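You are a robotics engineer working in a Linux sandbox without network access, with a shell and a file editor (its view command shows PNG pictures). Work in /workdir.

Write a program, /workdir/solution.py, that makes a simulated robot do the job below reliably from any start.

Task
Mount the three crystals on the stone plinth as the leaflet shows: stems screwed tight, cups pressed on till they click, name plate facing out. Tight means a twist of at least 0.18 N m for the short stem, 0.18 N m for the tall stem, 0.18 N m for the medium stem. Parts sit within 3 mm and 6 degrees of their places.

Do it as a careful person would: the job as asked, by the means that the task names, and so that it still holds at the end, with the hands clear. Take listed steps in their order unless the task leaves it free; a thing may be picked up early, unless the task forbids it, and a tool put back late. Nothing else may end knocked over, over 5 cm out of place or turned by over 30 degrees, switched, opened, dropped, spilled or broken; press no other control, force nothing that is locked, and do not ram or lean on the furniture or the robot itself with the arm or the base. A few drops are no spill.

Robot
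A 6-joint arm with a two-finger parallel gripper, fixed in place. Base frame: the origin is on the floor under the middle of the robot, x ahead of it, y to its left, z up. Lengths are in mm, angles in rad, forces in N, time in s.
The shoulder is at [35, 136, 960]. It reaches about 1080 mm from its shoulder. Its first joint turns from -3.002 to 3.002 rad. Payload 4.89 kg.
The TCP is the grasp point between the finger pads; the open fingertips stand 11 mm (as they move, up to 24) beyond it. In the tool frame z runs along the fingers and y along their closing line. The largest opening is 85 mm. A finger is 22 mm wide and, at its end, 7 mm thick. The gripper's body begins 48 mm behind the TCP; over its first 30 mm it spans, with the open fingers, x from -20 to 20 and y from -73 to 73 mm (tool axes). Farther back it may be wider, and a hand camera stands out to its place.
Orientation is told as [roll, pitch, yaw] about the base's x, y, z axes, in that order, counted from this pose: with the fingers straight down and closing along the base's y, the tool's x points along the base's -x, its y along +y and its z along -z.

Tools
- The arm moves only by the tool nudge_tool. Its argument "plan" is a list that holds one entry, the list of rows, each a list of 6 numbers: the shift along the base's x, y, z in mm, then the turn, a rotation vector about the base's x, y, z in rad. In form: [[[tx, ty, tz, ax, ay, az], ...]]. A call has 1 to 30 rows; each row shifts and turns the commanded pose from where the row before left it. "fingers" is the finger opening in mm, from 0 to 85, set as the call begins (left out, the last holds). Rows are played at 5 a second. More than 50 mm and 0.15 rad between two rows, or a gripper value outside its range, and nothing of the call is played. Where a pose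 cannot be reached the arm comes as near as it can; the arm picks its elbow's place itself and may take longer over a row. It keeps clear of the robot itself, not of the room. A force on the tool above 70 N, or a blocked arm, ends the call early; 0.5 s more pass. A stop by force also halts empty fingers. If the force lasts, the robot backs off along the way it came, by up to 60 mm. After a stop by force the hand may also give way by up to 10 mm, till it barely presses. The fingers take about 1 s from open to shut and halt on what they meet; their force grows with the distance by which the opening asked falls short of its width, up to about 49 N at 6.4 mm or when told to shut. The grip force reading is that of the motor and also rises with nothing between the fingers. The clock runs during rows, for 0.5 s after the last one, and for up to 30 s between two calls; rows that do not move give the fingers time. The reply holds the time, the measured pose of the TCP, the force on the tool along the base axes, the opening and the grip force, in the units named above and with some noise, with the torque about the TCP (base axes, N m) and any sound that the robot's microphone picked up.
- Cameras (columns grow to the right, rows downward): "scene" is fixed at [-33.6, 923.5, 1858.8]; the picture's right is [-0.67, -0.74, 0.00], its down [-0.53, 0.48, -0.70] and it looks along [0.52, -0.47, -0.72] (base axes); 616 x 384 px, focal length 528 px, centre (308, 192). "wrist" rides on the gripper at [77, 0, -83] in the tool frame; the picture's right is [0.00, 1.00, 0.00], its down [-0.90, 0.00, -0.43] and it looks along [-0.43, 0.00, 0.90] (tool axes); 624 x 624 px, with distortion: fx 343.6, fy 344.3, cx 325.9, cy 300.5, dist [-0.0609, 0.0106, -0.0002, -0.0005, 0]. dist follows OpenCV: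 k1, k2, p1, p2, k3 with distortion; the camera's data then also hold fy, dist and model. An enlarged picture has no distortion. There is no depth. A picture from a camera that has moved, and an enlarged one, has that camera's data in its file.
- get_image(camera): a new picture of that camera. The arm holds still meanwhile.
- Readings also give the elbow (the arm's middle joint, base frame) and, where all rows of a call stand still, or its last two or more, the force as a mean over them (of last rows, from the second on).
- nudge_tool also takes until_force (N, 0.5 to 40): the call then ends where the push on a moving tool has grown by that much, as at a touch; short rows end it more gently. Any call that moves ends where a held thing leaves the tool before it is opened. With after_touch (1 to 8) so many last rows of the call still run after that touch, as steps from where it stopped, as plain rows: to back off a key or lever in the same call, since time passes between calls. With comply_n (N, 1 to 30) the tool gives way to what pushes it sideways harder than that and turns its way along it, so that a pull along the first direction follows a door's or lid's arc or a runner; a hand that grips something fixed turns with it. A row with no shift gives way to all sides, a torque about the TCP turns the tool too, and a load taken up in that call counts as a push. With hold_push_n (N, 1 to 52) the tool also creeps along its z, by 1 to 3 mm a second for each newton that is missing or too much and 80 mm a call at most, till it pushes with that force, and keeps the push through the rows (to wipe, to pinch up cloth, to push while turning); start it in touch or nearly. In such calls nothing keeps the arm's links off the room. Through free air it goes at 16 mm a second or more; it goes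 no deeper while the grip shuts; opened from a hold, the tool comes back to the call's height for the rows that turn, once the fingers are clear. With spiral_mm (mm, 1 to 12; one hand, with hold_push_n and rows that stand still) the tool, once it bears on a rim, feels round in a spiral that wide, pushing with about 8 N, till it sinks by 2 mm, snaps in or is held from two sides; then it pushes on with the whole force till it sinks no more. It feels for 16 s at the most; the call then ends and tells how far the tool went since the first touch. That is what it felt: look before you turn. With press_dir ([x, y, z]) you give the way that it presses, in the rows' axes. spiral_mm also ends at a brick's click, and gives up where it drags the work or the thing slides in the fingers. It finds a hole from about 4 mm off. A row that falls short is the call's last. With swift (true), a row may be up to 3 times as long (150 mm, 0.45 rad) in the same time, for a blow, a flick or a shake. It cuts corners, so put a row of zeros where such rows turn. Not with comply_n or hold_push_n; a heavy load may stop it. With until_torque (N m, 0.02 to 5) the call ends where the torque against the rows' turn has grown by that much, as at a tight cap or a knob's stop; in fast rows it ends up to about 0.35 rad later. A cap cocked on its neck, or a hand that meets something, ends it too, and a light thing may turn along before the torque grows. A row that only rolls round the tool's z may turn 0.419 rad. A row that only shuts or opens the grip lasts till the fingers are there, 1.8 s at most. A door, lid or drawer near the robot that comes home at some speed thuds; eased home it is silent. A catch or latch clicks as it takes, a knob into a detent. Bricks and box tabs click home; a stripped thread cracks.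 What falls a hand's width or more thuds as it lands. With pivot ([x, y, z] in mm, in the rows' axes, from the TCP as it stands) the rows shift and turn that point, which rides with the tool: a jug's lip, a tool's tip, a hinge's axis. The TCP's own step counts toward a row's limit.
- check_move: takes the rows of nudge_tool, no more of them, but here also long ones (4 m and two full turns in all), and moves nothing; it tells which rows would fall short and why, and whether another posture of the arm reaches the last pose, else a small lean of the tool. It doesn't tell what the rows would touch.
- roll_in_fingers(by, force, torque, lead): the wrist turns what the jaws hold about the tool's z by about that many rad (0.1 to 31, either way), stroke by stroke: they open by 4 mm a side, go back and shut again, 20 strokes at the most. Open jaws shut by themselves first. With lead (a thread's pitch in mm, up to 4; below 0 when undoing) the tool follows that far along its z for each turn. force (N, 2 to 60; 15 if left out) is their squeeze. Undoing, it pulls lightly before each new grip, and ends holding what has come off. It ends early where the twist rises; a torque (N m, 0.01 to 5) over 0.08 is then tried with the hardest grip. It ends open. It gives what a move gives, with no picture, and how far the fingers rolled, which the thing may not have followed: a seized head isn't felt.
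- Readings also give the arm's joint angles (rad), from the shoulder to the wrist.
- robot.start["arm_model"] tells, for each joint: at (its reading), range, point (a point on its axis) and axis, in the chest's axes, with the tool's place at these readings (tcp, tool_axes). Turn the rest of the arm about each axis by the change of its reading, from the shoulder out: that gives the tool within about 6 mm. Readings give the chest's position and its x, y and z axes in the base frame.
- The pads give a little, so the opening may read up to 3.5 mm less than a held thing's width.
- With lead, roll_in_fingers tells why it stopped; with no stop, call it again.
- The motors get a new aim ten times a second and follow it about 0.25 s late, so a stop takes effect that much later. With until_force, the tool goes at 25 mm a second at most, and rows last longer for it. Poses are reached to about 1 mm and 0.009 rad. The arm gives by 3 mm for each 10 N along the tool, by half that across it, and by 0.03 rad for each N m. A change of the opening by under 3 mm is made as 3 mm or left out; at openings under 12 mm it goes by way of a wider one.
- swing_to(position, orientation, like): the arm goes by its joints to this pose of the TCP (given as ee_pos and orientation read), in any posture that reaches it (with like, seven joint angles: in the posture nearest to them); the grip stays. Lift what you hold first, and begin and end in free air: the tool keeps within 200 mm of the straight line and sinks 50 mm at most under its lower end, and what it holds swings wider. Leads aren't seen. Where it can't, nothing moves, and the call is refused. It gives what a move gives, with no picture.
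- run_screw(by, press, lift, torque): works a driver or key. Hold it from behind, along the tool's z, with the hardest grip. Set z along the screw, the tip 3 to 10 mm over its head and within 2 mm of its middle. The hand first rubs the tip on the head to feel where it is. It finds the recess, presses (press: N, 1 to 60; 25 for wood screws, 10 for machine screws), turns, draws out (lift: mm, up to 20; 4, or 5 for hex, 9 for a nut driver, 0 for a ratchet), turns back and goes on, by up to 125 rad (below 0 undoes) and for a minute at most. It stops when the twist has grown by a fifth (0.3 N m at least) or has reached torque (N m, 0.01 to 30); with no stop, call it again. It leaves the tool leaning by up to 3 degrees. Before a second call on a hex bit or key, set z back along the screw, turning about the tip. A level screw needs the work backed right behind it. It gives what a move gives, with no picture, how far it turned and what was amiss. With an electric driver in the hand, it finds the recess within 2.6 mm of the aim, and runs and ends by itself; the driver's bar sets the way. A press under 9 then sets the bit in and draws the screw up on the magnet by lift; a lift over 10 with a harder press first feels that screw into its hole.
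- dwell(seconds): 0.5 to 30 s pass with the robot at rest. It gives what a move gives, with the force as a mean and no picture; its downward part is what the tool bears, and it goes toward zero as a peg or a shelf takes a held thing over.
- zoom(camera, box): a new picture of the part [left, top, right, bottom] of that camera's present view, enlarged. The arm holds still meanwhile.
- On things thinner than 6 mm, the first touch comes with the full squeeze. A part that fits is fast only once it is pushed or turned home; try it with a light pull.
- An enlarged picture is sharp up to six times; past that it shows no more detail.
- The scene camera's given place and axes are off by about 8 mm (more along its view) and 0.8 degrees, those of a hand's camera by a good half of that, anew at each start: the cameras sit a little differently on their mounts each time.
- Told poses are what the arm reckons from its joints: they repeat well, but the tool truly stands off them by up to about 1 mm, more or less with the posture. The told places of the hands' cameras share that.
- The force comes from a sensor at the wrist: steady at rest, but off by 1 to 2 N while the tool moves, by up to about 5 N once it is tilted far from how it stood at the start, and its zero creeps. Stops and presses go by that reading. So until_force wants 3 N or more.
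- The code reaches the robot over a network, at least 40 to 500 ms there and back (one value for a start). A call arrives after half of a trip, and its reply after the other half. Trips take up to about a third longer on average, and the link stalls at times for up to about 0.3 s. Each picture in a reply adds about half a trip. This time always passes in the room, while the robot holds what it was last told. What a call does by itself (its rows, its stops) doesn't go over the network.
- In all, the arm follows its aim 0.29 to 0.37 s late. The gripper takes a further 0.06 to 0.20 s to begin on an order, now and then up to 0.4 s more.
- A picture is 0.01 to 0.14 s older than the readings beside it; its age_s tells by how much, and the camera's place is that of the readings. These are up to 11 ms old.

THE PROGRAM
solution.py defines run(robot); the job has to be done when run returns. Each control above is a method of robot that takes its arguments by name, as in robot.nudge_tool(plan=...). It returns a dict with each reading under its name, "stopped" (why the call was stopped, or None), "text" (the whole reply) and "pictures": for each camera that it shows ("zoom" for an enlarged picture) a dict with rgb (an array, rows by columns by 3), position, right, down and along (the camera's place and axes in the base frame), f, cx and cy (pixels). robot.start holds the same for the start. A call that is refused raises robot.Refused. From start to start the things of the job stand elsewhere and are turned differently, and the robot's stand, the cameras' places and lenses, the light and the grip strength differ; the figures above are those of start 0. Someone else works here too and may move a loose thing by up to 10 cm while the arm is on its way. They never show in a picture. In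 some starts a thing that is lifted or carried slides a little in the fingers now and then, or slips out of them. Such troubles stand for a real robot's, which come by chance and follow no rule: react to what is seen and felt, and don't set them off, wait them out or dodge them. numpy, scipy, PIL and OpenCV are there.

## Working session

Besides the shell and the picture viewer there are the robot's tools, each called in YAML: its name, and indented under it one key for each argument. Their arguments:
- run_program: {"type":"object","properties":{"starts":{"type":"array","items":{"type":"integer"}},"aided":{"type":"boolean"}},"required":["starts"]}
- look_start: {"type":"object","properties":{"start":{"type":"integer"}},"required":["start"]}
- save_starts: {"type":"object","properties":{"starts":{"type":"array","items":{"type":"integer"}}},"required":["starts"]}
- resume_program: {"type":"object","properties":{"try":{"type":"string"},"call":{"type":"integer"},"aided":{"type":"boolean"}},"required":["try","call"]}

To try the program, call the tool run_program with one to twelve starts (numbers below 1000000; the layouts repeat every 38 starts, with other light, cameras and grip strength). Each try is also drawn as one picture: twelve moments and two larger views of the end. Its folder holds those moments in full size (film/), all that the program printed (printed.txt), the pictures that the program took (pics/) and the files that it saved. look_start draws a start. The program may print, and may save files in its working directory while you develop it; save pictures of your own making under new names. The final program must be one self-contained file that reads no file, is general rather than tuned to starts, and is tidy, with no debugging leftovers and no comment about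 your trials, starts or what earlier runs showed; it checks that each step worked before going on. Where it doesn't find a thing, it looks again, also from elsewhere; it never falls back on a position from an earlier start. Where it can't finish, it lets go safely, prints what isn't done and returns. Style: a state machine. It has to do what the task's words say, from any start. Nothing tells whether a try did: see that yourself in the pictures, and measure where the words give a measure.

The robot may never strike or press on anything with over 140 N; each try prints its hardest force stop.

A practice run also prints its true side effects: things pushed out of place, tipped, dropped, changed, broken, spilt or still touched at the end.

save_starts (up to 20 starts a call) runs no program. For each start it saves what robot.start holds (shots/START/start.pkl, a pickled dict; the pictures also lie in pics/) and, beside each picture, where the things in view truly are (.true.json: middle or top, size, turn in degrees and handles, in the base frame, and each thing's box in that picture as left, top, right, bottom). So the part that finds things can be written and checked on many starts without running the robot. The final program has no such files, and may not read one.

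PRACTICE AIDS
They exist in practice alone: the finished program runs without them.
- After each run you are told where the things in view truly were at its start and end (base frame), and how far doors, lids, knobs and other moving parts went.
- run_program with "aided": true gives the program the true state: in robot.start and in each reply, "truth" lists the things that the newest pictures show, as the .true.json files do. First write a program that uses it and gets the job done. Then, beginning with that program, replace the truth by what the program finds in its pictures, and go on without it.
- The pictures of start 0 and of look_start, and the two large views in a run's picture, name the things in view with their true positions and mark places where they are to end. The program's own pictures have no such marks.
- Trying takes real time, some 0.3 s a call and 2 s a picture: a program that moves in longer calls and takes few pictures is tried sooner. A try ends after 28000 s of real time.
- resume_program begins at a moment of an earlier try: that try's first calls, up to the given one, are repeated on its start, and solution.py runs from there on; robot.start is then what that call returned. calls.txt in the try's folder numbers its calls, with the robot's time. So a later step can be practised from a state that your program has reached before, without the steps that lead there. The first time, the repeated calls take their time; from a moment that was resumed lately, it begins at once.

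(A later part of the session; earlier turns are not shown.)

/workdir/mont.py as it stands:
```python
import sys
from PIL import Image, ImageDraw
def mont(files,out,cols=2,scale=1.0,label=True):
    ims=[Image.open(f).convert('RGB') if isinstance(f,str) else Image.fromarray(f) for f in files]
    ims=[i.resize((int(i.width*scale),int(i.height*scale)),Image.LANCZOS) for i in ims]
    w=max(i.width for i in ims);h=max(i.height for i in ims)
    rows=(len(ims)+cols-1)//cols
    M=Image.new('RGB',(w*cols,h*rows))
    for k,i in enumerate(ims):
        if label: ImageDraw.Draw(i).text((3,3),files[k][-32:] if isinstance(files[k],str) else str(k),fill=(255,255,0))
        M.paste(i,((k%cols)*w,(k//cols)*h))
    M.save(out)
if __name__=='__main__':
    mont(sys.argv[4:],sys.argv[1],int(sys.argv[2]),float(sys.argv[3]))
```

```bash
    """How far the fingertips stand beyond the TCP at this opening."""
    return np.sqrt(57.5 ** 2 - (gap / 2 - 5.5) ** 2) - 33.0


def hand_balls(gap):
    """Balls (x, y, z, radius) in the tool frame that cover the hand with a safe margin."""
    tip, half = fingertip(gap), gap / 2
    side = [(x, half + y, tip - z, 1.2) for x in (-11, -5.5, 0, 5.5, 11) for y in (0, 7.5)
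            for z in (0, 6, 12, 19, 26, 33)]
    side += [(x, half + 10.5, tip - z, 5.5) for x in (-4, 4) for z in (10, 17, 24, 31, 38)]
    side += [(x, half + y, tip - 49, 14) for x in (-6, 6) for y in (13, 22)]
    for t in (0.33, 0.67, 1.0):
        side.append((0, half + 24 + t * (35 - half), tip - 49 - t * (tip + 30), 15))
        side += [(x, 14 + (1 - t) * half, tip - 49 - t * (tip + 23), 12) for x in (-12, 12)]
    side += [(0, 18, -69, 24), (0, 35, -90, 24), (20, 20, -110, 16), (-20, 20, -110, 16)]
    middle = [(86.5, 0, -97, 26), (60, 0, -108, 19), (35, 0, -113, 19), (-40, 0, -95, 26), (-40, 0, -110, 26)]
    middle += [(0, 0, -z, 47) for z in range(130, 280, 28)]
    return np.vstack([side, np.array(side) * [1, -1, 1, 1], middle])


def hand_hulls(gap):
    """Corner points of the pieces of the hand that the camera sees."""
    tip, half = fingertip(gap), gap / 2

    def block(x, ys, zs):
        return np.array(list(itertools.product((-x, x), ys, zs)), float)

    knuckle = block(16, (half + 1, half + 31), (tip - 58, tip - 38))
    side = [block(11, (half, half + 7.5), (tip - 38, tip)), block(8, (half + 7, half + 15), (tip - 40, tip - 6)),
            np.vstack([knuckle, block(20, (5, 67), (-70, -75))])]
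    return side + [hull * [1, -1, 1] for hull in side] + [block(20, (-42, 42), (-46, -75))]


def moved_balls(pose, balls):
    return np.column_stack([pose.at(balls[:, :3]), balls[:, 3]])


def skin_balls(shape):
    """Small balls all over a thing, in its own frame."""
    points = []
    for x, y, z, hx, hy, hz, is_round in shape.solids:
        for level in np.linspace(z - hz, z + hz, int(hz / 6) + 2):
            ring = circle((0, 0, level), hx, 10) if is_round else rectangle(hx, hy, level, 8)
            points.append(ring[:, :3] + [x, y, 0])
    points = np.vstack(points)
    return np.column_stack([points, np.full(len(points), 0.5)])


EOF
cat > src/c_vision.py <<'EOF'
# ---------------------------------------------------------------- pictures

def ramp(value, zero, one):
    return np.clip((value - zero) / (one - zero), 0, 1)


def sample(image, uv):
    """Values of an image at the points uv (n x 2 or n x m x 2); 0 outside it."""
    grid = np.asarray(uv, np.float32).reshape(len(uv), -1, 2)
    return cv2.remap(image, grid, None, cv2.INTER_LINEAR).reshape(uv.shape[:-1] + image.shape[2:])


class Optics:
    """What is learnt about the hand camera: its offset on the mount and the bench's tint in it."""

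    def __init__(self):
        self.offset = Pose()
        self.tint = np.zeros(2)


class View:
    """One picture without distortion, as log brightness and two log colour ratios."""

    BINS = 8

    def __init__(self, tones, free, told, focal, centre, optics):
        self.tones, self.free, self.told = tones, free, told
        self.focal, self.centre, self.optics = focal, np.array(centre), optics
        self._maps = {}

    @classmethod
    def of(cls, picture, optics, gap):
        r, g, b = cv2.split(np.log(cv2.GaussianBlur(np.float32(picture["rgb"]), (0, 0), 0.7) + 12))
        tones = cv2.merge([(r + g + b) / 3, r - b, g - (r + b) / 2])
        axes = Rotation.from_matrix(np.column_stack([picture[k] for k in ("right", "down", "along")])).as_matrix()
        view = cls(tones, np.ones(r.shape, np.uint8), Pose(picture["position"], axes),
                   picture["f"], (picture["cx"] - 0.5, picture["cy"] - 0.5), optics)
        rim = round(view.focal * (0.02 if optics.offset.p.any() else 0.1))
        for hull in hand_hulls(gap):
            view.hide(view.tool.at(hull), rim)
        return view

    @property
    def camera(self):
        return self.told @ self.optics.offset

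    @property
    def tool(self):
        return self.told @ CAMERA.inverse()

    def hide(self, corners, rim=1):
        """Leaves out what a convex body covers."""
        polygon = [cv2.convexHull(np.int32(np.clip(self.project(corners), -30000, 30000)))]
        cv2.fillPoly(self.free, polygon, 0)
        cv2.polylines(self.free, polygon, True, 0, rim)

    def project(self, points):
        q = self.camera.local(points)
        return q[..., :2] / np.maximum(q[..., 2:], 1.0) * self.focal + self.centre

    def sees(self, points):
        return sample(self.free, self.project(points)) > 0

    def grain(self, point):
        """Millimetres per pixel at a point."""
        return self.camera.local(point)[2] / self.focal

    def edges(self):
        """Per pixel: edge strength over the noise, and the edge normal's doubled angle as cosine and sine."""
        if "edges" not in self._maps:
            image = cv2.GaussianBlur(self.tones * np.float32([1.0, 1.2, 1.5]), (0, 0), 0.6)
            gx, gy = cv2.Scharr(image, -1, 1, 0, scale=1 / 32), cv2.Scharr(image, -1, 0, 1, scale=1 / 32)
            c, s = (gx * gx - gy * gy).sum(2), 2 * (gx * gy).sum(2)
            power = np.hypot(c, s) + 1e-12
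            strength = np.sqrt(power)
            noise = 0.006 + 3 * np.median(strength[self.free > 0][::7])
            self._maps["edges"] = cv2.merge([strength / np.float32(noise), c / power, s / power])
        return self._maps["edges"]

    def colour(self, kind):
        """Per pixel, from 0 to 1: how well it has the colour of this kind of thing."""
        if kind not in self._maps:
            light, warm, green = cv2.split(cv2.GaussianBlur(self.tones, (0, 0), 0.8))
            warm, green = warm - self.optics.tint[0], green - self.optics.tint[1]
            grey = ramp(np.abs(warm), 0.24, 0.12) * ramp(np.abs(green), 0.1, 0.05)
            bench = light[(grey > 0.8) & (self.free > 0)]
            light = light - (np.median(bench) if len(bench) > 2000 else np.median(light))
            self._maps[kind] = np.float32({
                "bench": lambda: grey * ramp(light, 0.42, 0.3),
                "white": lambda: ramp(np.abs(warm), 0.35, 0.2) * ramp(np.abs(green), 0.1, 0.05) * ramp(light, 0, 0.25),
                "stone": lambda: ramp(warm, 0.75, 0.55) * ramp(light, 0, 0.25),
                "wood": lambda: ramp(warm, 0.3, 0.5),
                "brass": lambda: np.maximum(ramp(warm, 0.2, 0.5), ramp(light, 0.45, 0.6)),
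                "pink": lambda: ramp(green, -0.03, -0.08) * ramp(warm, 0.0, 0.08) * ramp(light, -0.6, -0.3),
                "violet": lambda: ramp(green, -0.08, -0.2) * ramp(warm, 0.15, 0.0),
                "black": lambda: ramp(light, -0.2, -0.6),
            }[kind]())
        return self._maps[kind]

    def plumb(self, level, grain):
        """The picture as a camera looking straight down would see it, grain mm per pixel at that level."""
        key = "plumb", round(level), grain
        if key not in self._maps:
            camera = self.camera
            focal = (camera.p[2] - level) / grain
            rows, columns = self.free.shape
            to_ray = FINGERS_DOWN @ camera.R @ np.array([[1, 0, -self.centre[0]], [0, 1, -self.centre[1]],
                                                         [0, 0, self.focal]])
            rays = np.array([[0, 0, 1], [columns, 0, 1], [0, rows, 1], [columns, rows, 1]]) @ to_ray.T
            corners = focal * np.clip(rays[:, :2] / np.maximum(rays[:, 2:], 1e-3), -1.8, 1.8)
            centre, size = -corners.min(0), tuple(int(n) + 2 for n in np.ptp(corners, axis=0))
            warp = np.array([[focal, 0, centre[0]], [0, focal, centre[1]], [0, 0, 1]]) @ to_ray
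            tones = cv2.GaussianBlur(self.tones, (0, 0), 0.35 * self.focal / focal)
            optics = Optics()
            optics.tint = self.optics.tint
            self._maps[key] = View(cv2.warpPerspective(tones, warp, size, borderMode=cv2.BORDER_REPLICATE),
                                   cv2.warpPerspective(self.free, warp, size, flags=cv2.INTER_NEAREST),
                                   Pose(camera.p, FINGERS_DOWN), focal, centre, optics)
        return self._maps[key]

    def edge_votes(self):
        """For each edge direction, how well an edge of that direction is found near each pixel."""
        if "votes" not in self._maps:
            strength, c, s = cv2.split(self.edges())
            ridge = ramp(strength / (cv2.dilate(strength, np.ones((3, 3))) + 1e-6), 0.55, 0.85)
            sure = ridge * strength ** 2 / (strength ** 2 + 1)
            votes = []
            for a in np.arange(self.BINS) * 2 * np.pi / self.BINS:
                vote = np.float32(sure * ramp(c * np.cos(a) + s * np.sin(a), 0.45, 0.9))
                votes.append(cv2.GaussianBlur(cv2.dilate(vote, np.ones((3, 3))), (0, 0), 0.9))
            self._maps["votes"] = np.array(votes) - 0.7 * np.mean(votes, axis=0)
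        return self._maps["votes"]


def best_views(views, points, count):
    """Up to count views that show most of the points, from directions as different as possible."""
    middle = np.mean(points, axis=0)
    shares = [view.sees(points).mean() for view in views]
    left = [(view, share, unit(view.camera.p - middle)) for view, share in zip(views, shares) if share > 0.4]
    chosen = []

    def worth(entry):
        view, share, ray = entry
        apart = min([angle_between(ray, other[2]) for other in chosen], default=0.5)
        return share ** 2 * ray[2] / np.sqrt(view.grain(middle)) * (0.05 + min(apart, 0.5))

    while left and len(chosen) < count:
        chosen.append(left.pop(int(np.argmax([worth(entry) for entry in left]))))
    return [entry[0] for entry in chosen]


# ---------------------------------------------------------------- fitting outlines

class Trace:
    """The edges that one view shows within reach (mm) of each point of a thing's outline."""

    def __init__(self, view, shape, pose, reach):
        camera = view.camera
        outline = shape.outline(pose.local(camera.p))
        outline = outline[view.sees(pose.at(outline[:, :3]))]
        self.view, self.count = view, len(outline)
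        if not self.count:
            return
        self.points = pose.at(outline[:, :3])
        across = np.cross(unit(self.points - camera.p), outline[:, 3:6] @ pose.R.T)
        self.weights = outline[:, 6] * np.linalg.norm(across, axis=1)
        self.normals = unit(across)
        self.grain = view.grain(self.points.mean(0))
        step = max(0.7 * self.grain, reach / 24)
        steps = step * np.arange(-int(reach / step) - 2, int(reach / step) + 3)
        uv = view.project(self.points)
        per_mm = view.project(self.points + self.normals) - uv
        strength, c, s = np.moveaxis(sample(view.edges(), uv[:, None] + steps[:, None] * per_mm[:, None]), 2, 0)
        seen = self.normals @ camera.R
        angle = 2 * np.arctan2(seen[:, 1:2], seen[:, :1])
        aligned = ramp(c * np.cos(angle) + s * np.sin(angle), 0.55, 0.93)[:, 1:-1]
        before, here, after = strength[:, :-2], strength[:, 1:-1], strength[:, 2:]
        peak = (here > before) & (here >= after)
        self.sure = peak * aligned * here ** 2 / (here ** 2 + 1)
        self.pull = self.sure * np.sqrt(np.minimum(here, 9.0))
        self.offsets = steps[1:-1] + peak * step * 0.5 * (before - after) / np.minimum(before - 2 * here + after, -1e-6)

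    def _near(self, moved, spread):
        return np.exp(-0.5 * ((self.offsets - moved) / max(spread, 0.8 * self.grain)) ** 2)

    def targets(self, moved, spread):
        """Where the edges draw each point along its normal, and how firmly."""
        pull = self.pull * self._near(moved[:, None], spread)
        total = pull.sum(1) + 1e-9
        firm = self.weights * total / (total + 0.3) / max(spread, 0.8 * self.grain) ** 2
        return (pull * self.offsets).sum(1) / total, firm

    def found(self, spread):
        return self.weights @ (self.sure * self._near(0.0, spread)).max(1)

    def lever(self, about):
        """Motion of the points along their normals per shift and per turn about a point."""
        return np.hstack([self.normals, np.cross(self.points - about, self.normals)])


def traces(views, shape, pose, reach):
    return [trace for trace in (Trace(view, shape, pose, reach) for view in views) if trace.count > 5]


def solve(found, levers, spread, give):
    """The small motion that lays the outlines on the edges; give is how far each unknown may go."""
    step = np.zeros(len(give))
    for _ in range(4):
        matrix, vector = np.diag(1 / (np.square(give) + 1e-14)), np.zeros(len(give))
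        for trace, lever in zip(found, levers):
            target, firm = trace.targets(lever @ step, spread)
            matrix += 0.1 * lever.T @ (firm[:, None] * lever)
            vector += 0.1 * lever.T @ (firm * target)
        step = np.linalg.solve(matrix, vector)
    return step


LEVEL = (5, 5, 0, 0, 0, 0.2)
UPRIGHT = (5, 5, 5, 0, 0, 0.2)
FREE = (5, 5, 5, 0.15, 0.15, 0.15)


def fit(shape, pose, views, give, spreads=(2.5, 1.5, 0.9, 0.5, 0.3), axes=np.eye(3)):
    """Refines a thing's pose; give holds the freedom of its shifts and turns along the axes."""
    basis = np.kron(np.eye(2), axes)
    for spread in spreads:
        middle = pose.at(shape.patch.mean(0))
        found = traces(views, shape, pose, 3 * spread)
        step = basis @ solve(found, [trace.lever(middle) @ basis for trace in found], spread, give)
        pose = pose.turned(turn(step[3:]), middle).shifted(step[:3])
    return pose


def calibrate(optics, plinth, views):
    """Fits the plinth's pose and the camera's offset on its mount together."""
    for spread in (6, 5, 4, 3, 2, 1.5, 1, 0.7, 0.5, 0.5, 0.4):
        found = traces(views, SHAPES["plinth"], plinth, 3 * spread)
        levers = [np.hstack([t.lever(plinth.p), -t.lever(t.view.camera.p) @ np.kron(np.eye(2), t.view.camera.R)])
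                  for t in found]
        step = solve(found, levers, spread, (8, 8, 2, 0, 0, 0.1, 4, 4, 4, 0.008, 0.008, 0.008))
        plinth = plinth.turned(turn(step[3:6]), plinth.p).shifted(step[:3])
        optics.offset = optics.offset @ Pose(step[6:9], turn(step[9:]))
    return plinth


def likeness(shape, pose, views, spread=0.6):
    """From 0 to 1: how much of the outline the views show there, and whether the colour is right."""
    found = traces(views, shape, pose, 3 * spread)
    if not found:
        return 0.0
    edge = sum(trace.found(spread) for trace in found) / (sum(trace.weights.sum() for trace in found) + 3)
    patch = pose.at(shape.patch)
    tones = np.concatenate([sample(t.view.colour(shape.colour), t.view.project(patch))[t.view.sees(patch)]
                            for t in found])
    return float(edge * (ramp(tones.mean(), 0.15, 0.7) if len(tones) else 1.0))


def sweep(shape, views, spots, attitudes, grain, keep, count=4):
    """Tries the thing at all spots (n x 3) in all attitudes (poses relative to a spot); the best poses."""
    scores = np.zeros((len(attitudes), len(spots)))
    size = np.abs(shape.patch - shape.patch.mean(0)).max()
    tiles = np.unique(np.floor(spots[:, :2] / (70 * grain)), axis=0, return_inverse=True)[1].ravel()
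    for tile in np.unique(tiles):
        members = np.flatnonzero(tiles == tile)
        middle = spots[members].mean(0)
        around = np.vstack([spots[members][::1 + len(members) // 20] + size * d for d in (X, -X, Y, -Y)])
        votes, seen = np.zeros((2, len(attitudes), len(members)))
        for view in best_views(views, around, count):
            view = view.plumb(middle[2], grain)
            eye, (rows, columns) = view.camera.p, view.free.shape
            table, tone = view.edge_votes() * view.free, view.colour(shape.colour) * view.free
            for k, attitude in enumerate(attitudes):
                pose = attitude.shifted(middle)
                outline = shape.outline(pose.local(eye))
                outline = outline[::1 + len(outline) // 70]
                points, patch = pose.at(outline[:, :3]), pose.at(shape.patch[::1 + len(shape.patch) // 14])
                uv = view.project(points)
                along = view.project(points + outline[:, 3:6] @ pose.R.T) - uv
                weights = outline[:, 6] * np.linalg.norm(along, axis=1)
                bins = np.rint(np.arctan2(along[:, 0], -along[:, 1]) / np.pi * view.BINS).astype(int) % view.BINS
                shifts = np.rint((spots[members] - middle)[:, :2] * [-1, 1] / view.grain(patch.mean(0))).astype(int)
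                pixels = np.rint(np.vstack([uv, view.project(patch)])).astype(int)
                u = np.clip(shifts[:, :1] + pixels[:, 0], 0, columns - 1)
                index = np.clip(shifts[:, 1:] + pixels[:, 1], 0, rows - 1) * columns + u
                edge = table.take(index[:, :len(uv)] + bins * rows * columns) @ (weights / weights.sum())
                shown = view.free.take(index[:, len(uv):]).mean(1)
                votes[k] += edge * ramp(tone.take(index[:, len(uv):]).mean(1) / (shown + 1e-6), 0.1, 0.8)
                seen[k] += shown
        scores[:, members] = votes / (seen + 0.3)
    best = []
    centre = shape.patch.mean(0)
    for flat in np.argsort(-scores, axis=None)[:3000]:
        k, n = np.unravel_index(flat, scores.shape)
        if len(best) == keep or scores[k, n] < 0.08:
            break
        pose = attitudes[k].shifted(spots[n])
        column = 0 if isinstance(shape, Flat) else 2
        if all(np.linalg.norm(pose.at(centre) - other.at(centre)) > 6 * grain
               or pose.R[:, column] @ other.R[:, column] < 0.87 for other in best):
            best.append(pose)
    return best


EOF
cat > src/d_scene.py <<'EOF'
# ---------------------------------------------------------------- the bench and what is on it

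def solid_distances(points, frames, solids):
    """Signed distance of each point to each solid; frames holds the axes of each solid."""
    q = np.abs(np.einsum("nmj,mjk->nmk", points[:, None] - solids[:, :3], frames, optimize=True))
    is_round = solids[:, 6] > 0
    q[:, is_round, 0] = np.hypot(q[:, is_round, 0], q[:, is_round, 1])
    q[:, is_round, 1] = 0
    q -= solids[:, 3:6]
    return np.linalg.norm(np.maximum(q, 0), axis=2) + np.minimum(q.max(2), 0)


def mosaic(views, points, kind):
    """Mean of a colour's map over the views at a grid of points, and how many views see each."""
    seen = np.array([view.sees(points) for view in views])
    values = np.array([sample(view.colour(kind), view.project(points)) for view in views])
    return (values * seen).sum(0) / np.maximum(seen.sum(0), 1), seen.sum(0)


def grid(frame, xs, ys):
    x, y = np.meshgrid(xs, ys, indexing="ij")
    return frame.at(np.stack([x, y, np.zeros(x.shape)], axis=2))


class Bench:
    """The bench top: a frame whose x leads away from the robot, and its bounds in that frame."""

    def __init__(self, frame, low, high):
        self.frame, self.low, self.high = frame, np.array(low), np.array(high)

    @classmethod
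    def seen_in(cls, views, optics, near):
        """Learns the tint of the grey top and finds its sides."""
        steps = np.arange(-1300, 1300, 5.0)
        frame = level_pose((near[0], near[1], BENCH_HEIGHT), 0)
        points = grid(frame, steps, steps)
        inner = points[180:-180, 180:-180]
        tones = np.vstack([sample(view.tones, view.project(inner))[view.sees(inner)] for view in views])
        counts, borders = np.histogram(tones[:, 1], 45, (-0.45, 0.45))
        common = borders[np.argmax(ndimage.gaussian_filter1d(counts, 1.5))] + 0.01
        optics.tint = np.median(tones[np.abs(tones[:, 1] - common) < 0.06, 1:], axis=0)
        labels, _ = ndimage.label(ndimage.binary_opening(mosaic(views, points, "bench")[0] > 0.6, iterations=2))
        sizes = np.bincount(labels.ravel())[1:]
        if not len(sizes) or sizes.max() < 6000:
            raise Trouble("the bench is not in view")
        top = labels == 1 + sizes.argmax()
        rim = points[top & ~ndimage.binary_erosion(top)]

        def straightness(yaw):
            return np.square(np.unique(np.floor(rim @ heading(yaw) / 8), return_counts=True)[1]).sum()

        frame = level_pose(frame.p, max(yaw_of(near) + np.arange(-1.3, 1.3, 0.004), key=straightness))
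        low, high = np.percentile(frame.local(points[top])[:, :2], [0.3, 99.7], axis=0)
        return cls(frame, low - 12, high + 12)

    @property
    def level(self):
        return self.frame.p[2]

    def inset(self, points):
        """How far points lie inside the bench's sides."""
        q = self.frame.local(points)[..., :2]
        return np.minimum(q - self.low, self.high - q).min(-1)

    def solids(self):
        """The top, and walls taken to stand behind it and at its ends."""
        (x, y), (hx, hy) = (self.high + self.low) / 2, (self.high - self.low) / 2
        return np.array([box(hx + 10, hy, -100, 0, x, y), box(100, 3000, -700, 2000, x + hx + 100, y),
                         box(3000, 100, -700, 2000, x, y - hy - 100), box(3000, 100, -700, 2000, x, y + hy + 100)])


class Scene:
    """Where things are believed to be, and how far a body stays from them."""

    def __init__(self):
        self.bench = None
        self.poses = {}
        self.clutter = np.zeros((0, 7))

    def obstacles(self, ignore=()):
        """A function that tells the least gap between some balls and everything not ignored."""
        groups = [(pose, SHAPES[name].solids) for name, pose in self.poses.items() if name not in ignore]
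        if self.bench:
            groups += [(self.bench.frame, self.bench.solids()), (self.bench.frame, self.clutter)]
        if "leaflet" not in self.poses:
            groups.append((Pose(), np.array([box(3000, 3000, 0, BENCH_HEIGHT + 280)])))
        frames = np.concatenate([np.tile(pose.R, (len(solids), 1, 1)) for pose, solids in groups])
        solids = np.vstack([np.column_stack([pose.at(solids[:, :3]), solids[:, 3:]]) for pose, solids in groups])

        def gap(*bodies, enough=40.0):
            for balls in bodies:
                middle = balls[:, :3].mean(0, keepdims=True)
                spread = np.max(np.linalg.norm(balls[:, :3] - middle, axis=1) + balls[:, 3])
                near = solid_distances(middle, frames, solids)[0] < spread + enough
                if near.any():
                    distances = solid_distances(balls[:, :3], frames[near], solids[near]).min(1)
                    enough = min(enough, np.min(distances - balls[:, 3]))
            return enough

        return gap


EOF
cat > src/e_arm.py <<'EOF'
# ---------------------------------------------------------------- moving the arm

def steps_between(a, b, stride, swing):
    """Poses on the straight way from a to b, without a."""
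    shift, spin = b.p - a.p, turn_vector(b.R @ a.R.T)
    n = int(max(np.linalg.norm(shift) / stride, np.linalg.norm(spin) / swing)) + 1
    return [Pose(a.p + shift * k / n, turn(spin * k / n) @ a.R) for k in range(1, n + 1)]


class Arm:
    """The robot's controls, with the commanded pose tracked and paths kept clear of the scene."""

    def __init__(self, robot, scene):
        self.robot, self.scene = robot, scene
        self.kinematics = Kinematics(robot.start)
        self.lens = robot.start["pictures"]["wrist"]
        self.optics = Optics()
        self.held = None
        self.in_hand = None
        self._read(robot.start)
        self.aim = self.tool

    def _read(self, reply):
        self.reply = reply
        self.tool = Pose(reply["ee_pos"], Rotation.from_euler("xyz", reply["orientation"]).as_matrix() @ FINGERS_DOWN)
        self.gap = float(np.clip(reply["finger_gap"], 0, 85))
        self.force = np.array(reply.get("mean force") or reply["contact_force"])
        self.moment = np.array(reply["moment"])

    def call(self, control, **arguments):
        try:
            reply = getattr(self.robot, control)(**arguments)
        except self.robot.Refused as refusal:
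            self.aim = self.tool
            raise Trouble(f"{control} was refused: {refusal}") from refusal
        if "ee_pos" in reply:
            self._read(reply)
            if reply["stopped"] or control == "roll_in_fingers" or "hold_push_n" in arguments or "comply_n" in arguments:
                self.aim = self.tool
            if self.held and ("left the tool" in (reply["stopped"] or "") or self.gap < 0.8):
                name, self.held = self.held, None
                raise Slipped(f"the {name} left the fingers")
        return reply

    def play(self, poses, rest=0, **options):
        """Runs through the poses and rests some rows. Tells why it stopped early, or None."""
        poses = list(poses)
        poses += [poses[-1] if poses else self.aim] * rest
        for first in range(0, len(poses), 30):
            rows = []
            for pose in poses[first:first + 30]:
                rows.append([*map(float, pose.p - self.aim.p), *map(float, turn_vector(pose.R @ self.aim.R.T))])
                self.aim = pose
            stopped = self.call("nudge_tool", plan=[rows], **options)["stopped"]
            if stopped:
                return stopped
        return None

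    def straight(self, goal, stride=20.0, swing=0.1, **options):
        return self.play(steps_between(self.aim, goal, stride, swing), **options)

    def fingers(self, opening, rest=1):
        self.play([], rest, fingers=float(np.clip(opening, 0, 85)))

    def settle(self, goal, point=(0, 0, 20), within=0.35):
        """In free air, trims the aim until a point of the tool frame is where the goal has it."""
        for attempt in range(5):
            spin = turn_vector(goal.R @ self.tool.R.T)
            spin = 0.7 * spin if attempt < 2 and np.linalg.norm(spin) > 0.008 else np.zeros(3)
            shift = goal.at(point) - Pose(self.tool.p, turn(spin) @ self.tool.R).at(point)
            if not spin.any() and np.linalg.norm(shift * [1, 1, 0.5]) < within:
                break
            if np.linalg.norm(shift) > 15:
                raise Trouble("the arm did not get where it was sent")
            self.play([Pose(self.aim.p + 0.8 * shift, turn(spin) @ self.aim.R)], rest=1)
        self.aim = goal

    def bodies(self, tool, gap, load=None, spare=1.0):
        """Balls for the fingers, the hand, the arm and a load (tool frame); None if out of easy reach."""
        q = self.kinematics.easy_joints(tool, spare)
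        if q is None:
            return None
        hand = moved_balls(tool, hand_balls(gap))
        fine = hand[:, 3] < 6
        return [hand[fine], hand[~fine], self.kinematics.link_balls(q)] + ([] if load is None else [moved_balls(tool, load)])

    def room(self, obstacles, tool, gap, load=None, spare=1.0, enough=40.0):
        bodies = self.bodies(tool, gap, load, spare)
        return -np.inf if bodies is None else obstacles(*bodies, enough=enough)

    def _within_reach(self, point, wrist):
        inward = -unit((point - self.kinematics.base) * [1, 1, 0])
        for back in range(0, 300, 8):
            pose = self.kinematics.posed(point + back * inward, wrist)
            if self.kinematics.easy_joints(pose, 0.5) is not None:
                break
        return pose

    def route(self, goal, gap, ignore=()):
        """The lowest clear way to the goal: up, across and down."""
        ends = [self.kinematics.joints(pose) for pose in (self.aim, goal)]
        if any(q is None for q in ends):
            raise Trouble("a pose is out of reach")
        first, last = (self.kinematics.wrist_angles(q) for q in ends)
        obstacles = self.scene.obstacles((self.held, *ignore))
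        load = moved_balls(self.in_hand, skin_balls(SHAPES[self.held])) if self.held else None
        stride, swing, margin = (25, 0.1, 12) if self.held else (42, 0.12, 25)

        def room(pose):
            return self.room(obstacles, pose, gap, load, 0.2, margin)

        def leg(a, b, from_wrist, to_wrist):
            turning = np.linalg.norm(to_wrist - from_wrist) + abs(wrapped(yaw_of(b) - yaw_of(a)))
            n = int(max(np.linalg.norm(b - a) / stride, turning / swing)) + 1
            return [self._within_reach(a + t * (b - a), from_wrist + t * (to_wrist - from_wrist))
                    for t in np.arange(1, n + 1) / n]

        leaving, arriving = (min(room(pose), margin / 3) - 1.0 for pose in (self.aim, goal))
        low, high = sorted((self.aim.p[2], goal.p[2]))
        for level in [*np.arange(low, high, 40), *np.arange(high, high + 330, 15)]:
            a, b = (np.append(pose.p[:2], max(level, pose.p[2])) for pose in (self.aim, goal))
            up, across, down = leg(self.aim.p, a, first, first), leg(a, b, first, last), leg(b, goal.p, last, last)
            if (all(room(pose) >= margin for pose in [across[-1], up[-1], *across])
                    and all(room(pose) >= leaving for pose in up) and all(room(pose) >= arriving for pose in down)):
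                way = [self.aim]
                for pose in up + across + down[:-1] + [goal]:
                    if np.linalg.norm(pose.at(100 * np.eye(3)) - way[-1].at(100 * np.eye(3))) > 0.05:
                        way += steps_between(way[-1], pose, 49, 0.148)
                return way[1:]
        raise Trouble("there is no clear way")

    def travel(self, goal, opening=None, ignore=()):
        """Goes to the goal through free air, setting the fingers on the way if asked."""
        options = {} if opening is None else {"fingers": float(opening)}
        stopped = self.play(self.route(goal, max(self.gap, opening or 0), ignore), rest=1, **options)
        if stopped or np.linalg.norm(self.tool.p - goal.p) > 12:
            self.aim = self.tool
            raise Trouble(f"the arm was held up on its way ({stopped})")

    def picture(self, box):
        reply = self.call("zoom", camera="wrist", box=[int(v) for v in box])
        return View.of(reply["pictures"]["zoom"], self.optics, self.gap)

    def close_up(self, point, radius):
        """An enlarged picture of what lies within radius of a point."""
        x, y, depth = (self.tool @ CAMERA @ self.optics.offset).local(point)
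        size = len(self.lens["rgb"])
        half = np.clip(self.lens["f"] * radius / max(depth, 1), size / 12, size / 2)
        u, v = np.clip(self.lens["f"] * np.array([x, y]) / max(depth, 1) + [self.lens["cx"], self.lens["cy"]],
                       half, size - half)
        return self.picture([u - half, v - half, u + half, v + half])

    def viewpoint(self, point, wrist, distance):
        """The tool pose that has the point in the free part of the picture, or None if it is not safe."""
        pose = self.kinematics.posed(point, wrist, CAMERA.p + distance * unit(np.array([-0.15, 0, 1])))
        return pose if self.room(self.scene.obstacles((self.held,)), pose, 85) > 28 else None


EOF
cat > src/f_survey.py <<'EOF'
# ---------------------------------------------------------------- finding things

def level_attitudes(height=0.0, period=2 * np.pi, step=0.07):
    return [level_pose(height * Z, yaw) for yaw in np.arange(0, period, step)]


class Surveyor:
    """Looks for things with the hand camera and keeps the scene up to date."""

    def __init__(self, arm, scene):
        self.arm, self.scene = arm, scene
        self.wide = []

    def spots(self, views, shape, near, radius, step, height, least=0.5):
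        """Places on the bench near a point above which the thing's colour is seen at that height."""
        bench = self.scene.bench
        x, y, _ = bench.frame.local(near)
        steps = np.arange(-radius, radius, step)
        points = grid(bench.frame, x + steps, y + steps)
        keep = (bench.inset(points) > -10) & (np.linalg.norm((points - near)[..., :2], axis=2) < radius)
        return points[keep & (mosaic(views, points + height * Z, shape.colour)[0] > least)]

    def find_flat(self, name, views, near, radius, grain, attitudes, least=0.5):
        """The best (likeness, pose) pairs for a level thing."""
        shape = SHAPES[name]
        spots = self.spots(views, shape, near, radius, 2 * grain, attitudes[0].at(shape.patch.mean(0))[2], least)
        found = []
        for pose in sweep(shape, views, spots, attitudes, grain, 8, 3):
            chosen = best_views(views, pose.at(shape.patch), 5)
            pose = fit(shape, pose, chosen, LEVEL, grain * np.array([1.5, 1.0, 0.6, 0.3, 0.15]))
            found.append((likeness(shape, pose, chosen, grain / 3), pose))
        return sorted(found, key=lambda entry: -entry[0]) or [(0.0, None)]

    def overview(self, swing):
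        """From high up, finds the bench and roughly the plinth and the leaflet."""
        arm, scene = self.arm, self.scene
        fixed = arm.robot.start["pictures"]["scene"]
        watched = fixed["position"] + fixed["along"] * (BENCH_HEIGHT - fixed["position"][2]) / fixed["along"][2]
        ahead = yaw_of(watched) + swing
        self.wide = []
        for lean in (0.5, 0.0, -0.5):
            R = turn(ahead * Z) @ turn(lean * X) @ turn(-0.15 * Y) @ FINGERS_DOWN
            arm.travel(Pose(520 * heading(ahead) + (BENCH_HEIGHT + 640) * Z - R @ CAMERA.p, R), 85)
            self.wide.append(arm.picture([0, 0, *arm.lens["rgb"].shape[1::-1]]))
        self.read_overview(750 * heading(ahead))

    def read_overview(self, near):
        scene = self.scene
        scene.bench = Bench.seen_in(self.wide, self.arm.optics, near)
        score, pose = self.find_flat("plinth", self.wide[1:2], near, 500, 4.0, level_attitudes(), 0.3)[0]
        if score < 0.3:
            raise Trouble("the plinth is not in view")
        scene.poses["plinth"] = pose

    def measure_plinth(self):
        """Looks at the plinth from all round, which also tells how the camera sits on the hand."""
        arm, scene = self.arm, self.scene
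        top = scene.poses["plinth"].at(PLINTH_TOP * Z)
        views = []
        for pitch, lean, spin in ((-0.1, -0.4, 0), (0.1, 0.1, -1.4), (-0.3, 0, -2.6), (-0.55, 0, 0),
                                  (-0.1, 0.4, 0.4), (0.0, -0.1, 1.6), (-0.3, 0.1, 2.6)):
            options = (arm.viewpoint(top, (pitch - more, lean, spin), distance)
                       for more in (0, 0.15, 0.3, 0.45) for distance in (300, 350, 400, 450, 500))
            pose = next((pose for pose in options if pose), None)
            if pose:
                arm.travel(pose)
                views.append(arm.close_up(top, 155))
        self.read_plinth(views)

    def read_plinth(self, views):
        scene = self.scene
        plinth = calibrate(self.arm.optics, scene.poses["plinth"], views + self.wide)
        if len(views) < 4 or likeness(SHAPES["plinth"], plinth, views) < 0.5:
            raise Trouble("the plinth could not be measured")
        scene.poses["plinth"] = plinth
        scene.bench.frame.p[2] = plinth.p[2]

    def fly_over(self):
        """Overlapping pictures of the bench on both sides of the plinth."""
        arm, bench = self.arm, self.scene.bench
        middle = bench.frame.local(self.scene.poses["plinth"].p)[1]
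        ys = np.linspace(max(middle - 420, bench.low[1] + 230), min(middle + 480, bench.high[1] - 230), 5)
        views = []
        for x, y in [(bench.low[0] + 130, y) for y in ys] + [(bench.low[0] + 370, y) for y in ys[::-1]]:
            point = bench.frame.at((x, y, 0))
            spin = wrapped(yaw_of(bench.frame.R[:, 0]) - yaw_of(point)) + 0.15
            options = (arm.viewpoint(point, (pitch, lean, spin), distance) for lean in (0, -0.2, 0.2)
                       for pitch in (0.05, -0.1, -0.25, -0.4, -0.55) for distance in (440, 490, 540))
            pose = next((pose for pose in options if pose), None)
            if pose:
                arm.travel(pose, 85)
                views += [arm.picture([0, 10, 340, 350]), arm.picture([284, 10, 624, 350])]
        return views


EOF
cat > dev/logger.py <<'EOF'


# ======== development logging (not part of the final program)
import time as _time, pickle as _pickle, builtins as _b, os as _os
_log = open('log.txt', 'w'); _rec = []; TRUTH = {}; _n = [0]; _t0 = _time.time()
def print(*a, **k): _b.print(*a, file=_log, flush=True)
def _f(v, d=1): return '[' + ','.join('%.*f' % (d, x) for x in v) + ']'
_KNOWN = ('time_s', 'ee_pos', 'orientation', 'contact_force', 'moment', 'finger_gap', 'finger_force', 'joint angles', 'elbow', 'chest position', 'chest axes', 'mean force', "joints allow a turn about the tool's z of")
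class Spy:
    def __init__(s, robot):
        s._r = robot; s.start = robot.start; s.Refused = robot.Refused
        for t in robot.start.get('truth') or []: TRUTH[t['name']] = t
    def __getattr__(s, name):
        def f(**kw):
            import sys
            r = getattr(s._r, name)(**kw); _n[0] += 1
            for t in r.get('truth') or []: TRUTH[t['name']] = t
            fr = sys._getframe(1); who = []
            while fr and len(who) < 3:
                if fr.f_code.co_name not in ('call', 'play', 'picture', 'run', 'work', '<module>', '<genexpr>'): who.append(fr.f_code.co_name)
                fr = fr.f_back
            who = '<'.join(who)
            if 'ee_pos' in r:
                s.gap = r['finger_gap']
                extra = [l.split('; the commanded')[0].replace('the force on the tool changed by as much as was asked', 'touch') for l in r['text'].split('\n') if l.split(':')[0] not in _KNOWN]
                opts = ' '.join('%s=%s' % (k, round(v, 2) if isinstance(v, float) else v) for k, v in kw.items() if k not in ('plan', 'press_dir'))
                print('#%d t%.0f %s %s %s|' % (_n[0], r['time_s'], who, len(kw['plan'][0]) if 'plan' in kw else name, opts), _f(r['ee_pos']), _f(r['orientation'], 3), 'F' + _f(r.get('mean force') or r['contact_force']), 'M' + _f(r['moment'], 2), 'g%.1f/%.0f' % (r['finger_gap'], r['finger_force']), '; '.join(extra))
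            elif name == 'zoom':
                p = dict(r['pictures']['zoom']); del p['rgb']
                _rec.append(dict(n=_n[0], who=who, gap=s.__dict__.get('gap', 85), truth=dict(TRUTH), **p))
                print('#%d pic%d %s' % (_n[0], len(_rec) - 1, who))
                _pickle.dump(_rec, open('pics.pkl', 'wb'))
            return r
        return f
EOF
cat > dev/c2.py <<'EOF'
def run(robot):
    robot=Spy(robot); scene=Scene(); arm=Arm(robot,scene); s=Surveyor(arm,scene)
    try: s.overview(0.0)
    except Trouble as e: print('TROUBLE',e)
    t=TRUTH['stone plinth']; true=level_pose([*t['centre'][:2],740],np.radians(t['yaw']))
    b=scene.bench; print('bench',b.frame.p,yaw_of(b.frame.R[:,0]),b.low,b.high)
    if 'plinth' in scene.poses: print('plinth',scene.poses['plinth'].p-true.p,turn_vector(scene.poses['plinth'].R@true.R.T))
    scene.poses['plinth']=true
    t=TRUTH.get('crystal stand leaflet')
    if t: scene.poses['leaflet']=level_pose([*t['centre'][:2],740],np.radians(t['yaw'])); print('leaflet',t)
    try: s.measure_plinth()
    except Trouble as e: print('TROUBLE',e)
    print('plinth',scene.poses['plinth'].p-true.p,arm.optics.offset.p,turn_vector(arm.optics.offset.R))
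    s.fly_over()
    print('real',_time.time()-_t0)
EOF
cat src/[a-f]_*.py dev/logger.py dev/c2.py > solution.py; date
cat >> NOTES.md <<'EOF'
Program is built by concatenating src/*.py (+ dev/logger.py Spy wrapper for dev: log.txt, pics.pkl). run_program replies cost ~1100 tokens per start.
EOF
```

```text
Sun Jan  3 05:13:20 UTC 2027
```

run_program:
  starts: [13]
  aided: true

```text
start 13: the program ran to its end; ended at 56 s after 50 calls; force stops 0; side effects: none; picture: runs/012_start13/film.png
truly, at the start (base frame, mm): stone plinth middle [418.0, -723.0, 764.0], turned 70.0 degrees; step plate middle [286.0, -630.0, 761.0], turned -132.0 degrees; name plate middle [204.0, -932.0, 765.0], turned -135.0 degrees; rose quartz ball middle [245.0, -527.0, 764.0], turned 164.0 degrees; amethyst point middle [327.0, -888.0, 778.0], turned 154.0 degrees; selenite tower middle [97.0, -725.0, 774.0], turned -106.0 degrees; short stem middle [640.0, -605.0, 753.0], turned -104.0 degrees; claw cup middle [543.0, -580.0, 767.0], turned -120.0 degrees; tall stem middle [615.0, -563.0, 759.0], turned -67.0 degrees; deep cup middle [436.0, -391.0, 756.0], turned -20.0 degrees; medium stem middle [362.0, -485.0, 753.0], turned 107.0 degrees; wide cup middle [704.0, -498.0, 750.0], turned 67.0 degrees; peg board middle [551.0, -514.0, 749.0], turned -130.0 degrees; plate rest middle [286.0, -630.0, 749.0], turned -132.0 degrees; blue lead middle [669.0, -258.0, 743.0]
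truly, at the end (base frame, mm): stone plinth middle [418.0, -723.0, 764.0], turned 70.0 degrees; step plate middle [286.0, -630.0, 761.0], turned -132.0 degrees; name plate middle [204.0, -932.0, 765.0], turned -135.0 degrees; rose quartz ball middle [245.0, -527.0, 764.0], turned 164.0 degrees; amethyst point middle [327.0, -888.0, 778.0], turned 154.0 degrees; selenite tower middle [97.0, -725.0, 774.0], turned -106.0 degrees; short stem middle [640.0, -605.0, 753.0], turned -104.0 degrees; claw cup middle [543.0, -580.0, 767.0], turned -120.0 degrees; tall stem middle [615.0, -563.0, 759.0], turned -67.0 degrees; deep cup middle [436.0, -391.0, 756.0], turned -20.0 degrees; medium stem middle [362.0, -485.0, 753.0], turned 107.0 degrees; wide cup middle [704.0, -498.0, 750.0], turned 67.0 degrees; crystal stand leaflet middle [382.0, -1066.0, 873.0], turned -137.0 degrees; crystal board middle [151.0, -880.0, 749.0], turned -135.0 degrees; plate rest middle [286.0, -630.0, 749.0], turned -132.0 degrees
```

```bash
cd /workdir; d=$(ls -d runs/* | tail -1); grep -v ' pic' $d/log.txt | cut -c1-160;  python3 mont.py /tmp/m.png 8 0.38 $d/pics/*zoom.png
```

```text
#1 t3 travel<overview<_run_code 13 fingers=85.0| [346.8,-500.6,1319.1] [0.501,-0.134,-1.092] F[-0.8,-0.5,0.0] M[0.09,-0.11,0.00] g85.1/0 
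#3 t5 travel<overview<_run_code 6 fingers=85.0| [317.7,-518.9,1311.2] [0.000,-0.156,-1.021] F[0.4,0.0,-0.2] M[0.01,0.06,0.00] g85.1/0 
#5 t7 travel<overview<_run_code 6 fingers=85.0| [289.3,-535.2,1319.8] [-0.506,-0.134,-0.948] F[0.9,-0.2,-0.2] M[0.01,0.14,-0.04] g85.1/0 
bench [ 392.10222465 -639.34016409  740.        ] -0.7806605628517749 [-201.20810116 -599.29142622] [ 496.24284716 1273.54908094]
plinth [-3.6214829   3.07312504  0.        ] [-2.35652768e-12 -6.34153335e-13 -3.44207872e-03]
#7 t10 travel<measure_plinth<_run_code 9 | [523.3,-625.1,1107.5] [-0.403,-0.100,-0.988] F[0.5,0.0,-0.2] M[-0.02,0.08,0.00] g85.1/0 
#9 t14 travel<measure_plinth<_run_code 16 | [368.3,-719.7,1083.8] [0.070,0.089,-2.764] F[-0.1,0.3,-0.1] M[-0.02,0.00,-0.02] g85.1/0 
#11 t17 travel<measure_plinth<_run_code 12 | [380.9,-613.3,1118.0] [0.154,0.255,2.416] F[0.2,-0.2,-0.2] M[0.03,0.01,-0.01] g85.1/0 
#13 t23 travel<measure_plinth<_run_code 24 | [367.0,-548.9,1088.1] [-0.004,-0.553,-1.276] F[0.0,-0.3,0.1] M[0.08,-0.01,0.00] g85.1/0 
#15 t25 travel<measure_plinth<_run_code 9 | [282.0,-696.7,1108.0] [0.332,-0.246,-1.208] F[-0.5,0.0,0.1] M[0.02,-0.08,-0.02] g85.1/0 
#17 t29 travel<measure_plinth<_run_code 14 | [463.8,-703.0,1083.2] [0.004,0.101,0.413] F[0.1,0.7,-0.6] M[-0.11,0.02,0.01] g85.1/0 
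#19 t32 travel<measure_plinth<_run_code 11 | [363.2,-616.0,1116.6] [-0.243,0.206,1.241] F[-0.4,-0.5,-0.3] M[0.07,-0.08,0.01] g85.1/0 
plinth [-0.01697702 -0.73034723 -0.31242873] [0.72849233 1.1356476  3.48982313] [-0.00354275  0.00111557  0.00030167]
#21 t37 travel<fly_over<_run_code 20 fingers=85.0| [94.9,-823.1,1091.5] [-0.075,-0.066,-0.846] F[0.2,-0.2,-0.5] M[0.01,0.02,0.00] g85.1/0 
#24 t39 travel<fly_over<_run_code 5 fingers=85.0| [233.9,-732.5,1091.6] [0.028,0.038,-0.887] F[-0.2,0.4,-0.1] M[-0.07,-0.04,0.00] g85.1/0 
#27 t41 travel<fly_over<_run_code 6 fingers=85.0| [379.7,-588.8,1091.5] [0.023,0.042,-0.909] F[-0.6,0.0,-0.7] M[0.01,-0.08,-0.01] g85.1/0 
#30 t43 travel<fly_over<_run_code 7 fingers=85.0| [527.1,-442.5,1091.9] [0.003,0.052,-0.911] F[-0.5,0.4,-0.5] M[-0.08,-0.07,-0.01] g85.1/0 
#33 t45 travel<fly_over<_run_code 6 fingers=85.0| [673.6,-295.1,1092.2] [-0.012,0.049,-0.881] F[0.2,-0.2,-0.5] M[0.01,0.02,0.00] g85.1/0 
#36 t47 travel<fly_over<_run_code 5 fingers=85.0| [762.3,-398.4,1084.3] [0.037,-0.245,-0.827] F[-0.8,0.0,-0.4] M[-0.01,-0.13,-0.01] g85.1/0 
#39 t49 travel<fly_over<_run_code 6 fingers=85.0| [666.4,-568.6,1091.9] [-0.011,-0.101,-0.834] F[-0.5,0.4,-0.3] M[-0.04,-0.08,0.00] g85.1/0 
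#42 t51 travel<fly_over<_run_code 6 fingers=85.0| [530.7,-708.4,1092.0] [-0.030,-0.094,-0.832] F[-0.4,0.1,-0.3] M[-0.01,-0.05,-0.01] g85.1/0 
#45 t53 travel<fly_over<_run_code 6 fingers=85.0| [383.8,-798.8,1083.9] [-0.126,-0.216,-0.813] F[0.1,-0.5,-0.6] M[0.07,0.02,-0.01] g85.1/0 
#48 t56 travel<fly_over<_run_code 5 fingers=85.0| [246.8,-865.1,1111.7] [-0.265,-0.306,-0.775] F[0.0,-0.5,-0.2] M[0.07,-0.02,-0.02] g85.1/0 
real 50.695598125457764
```

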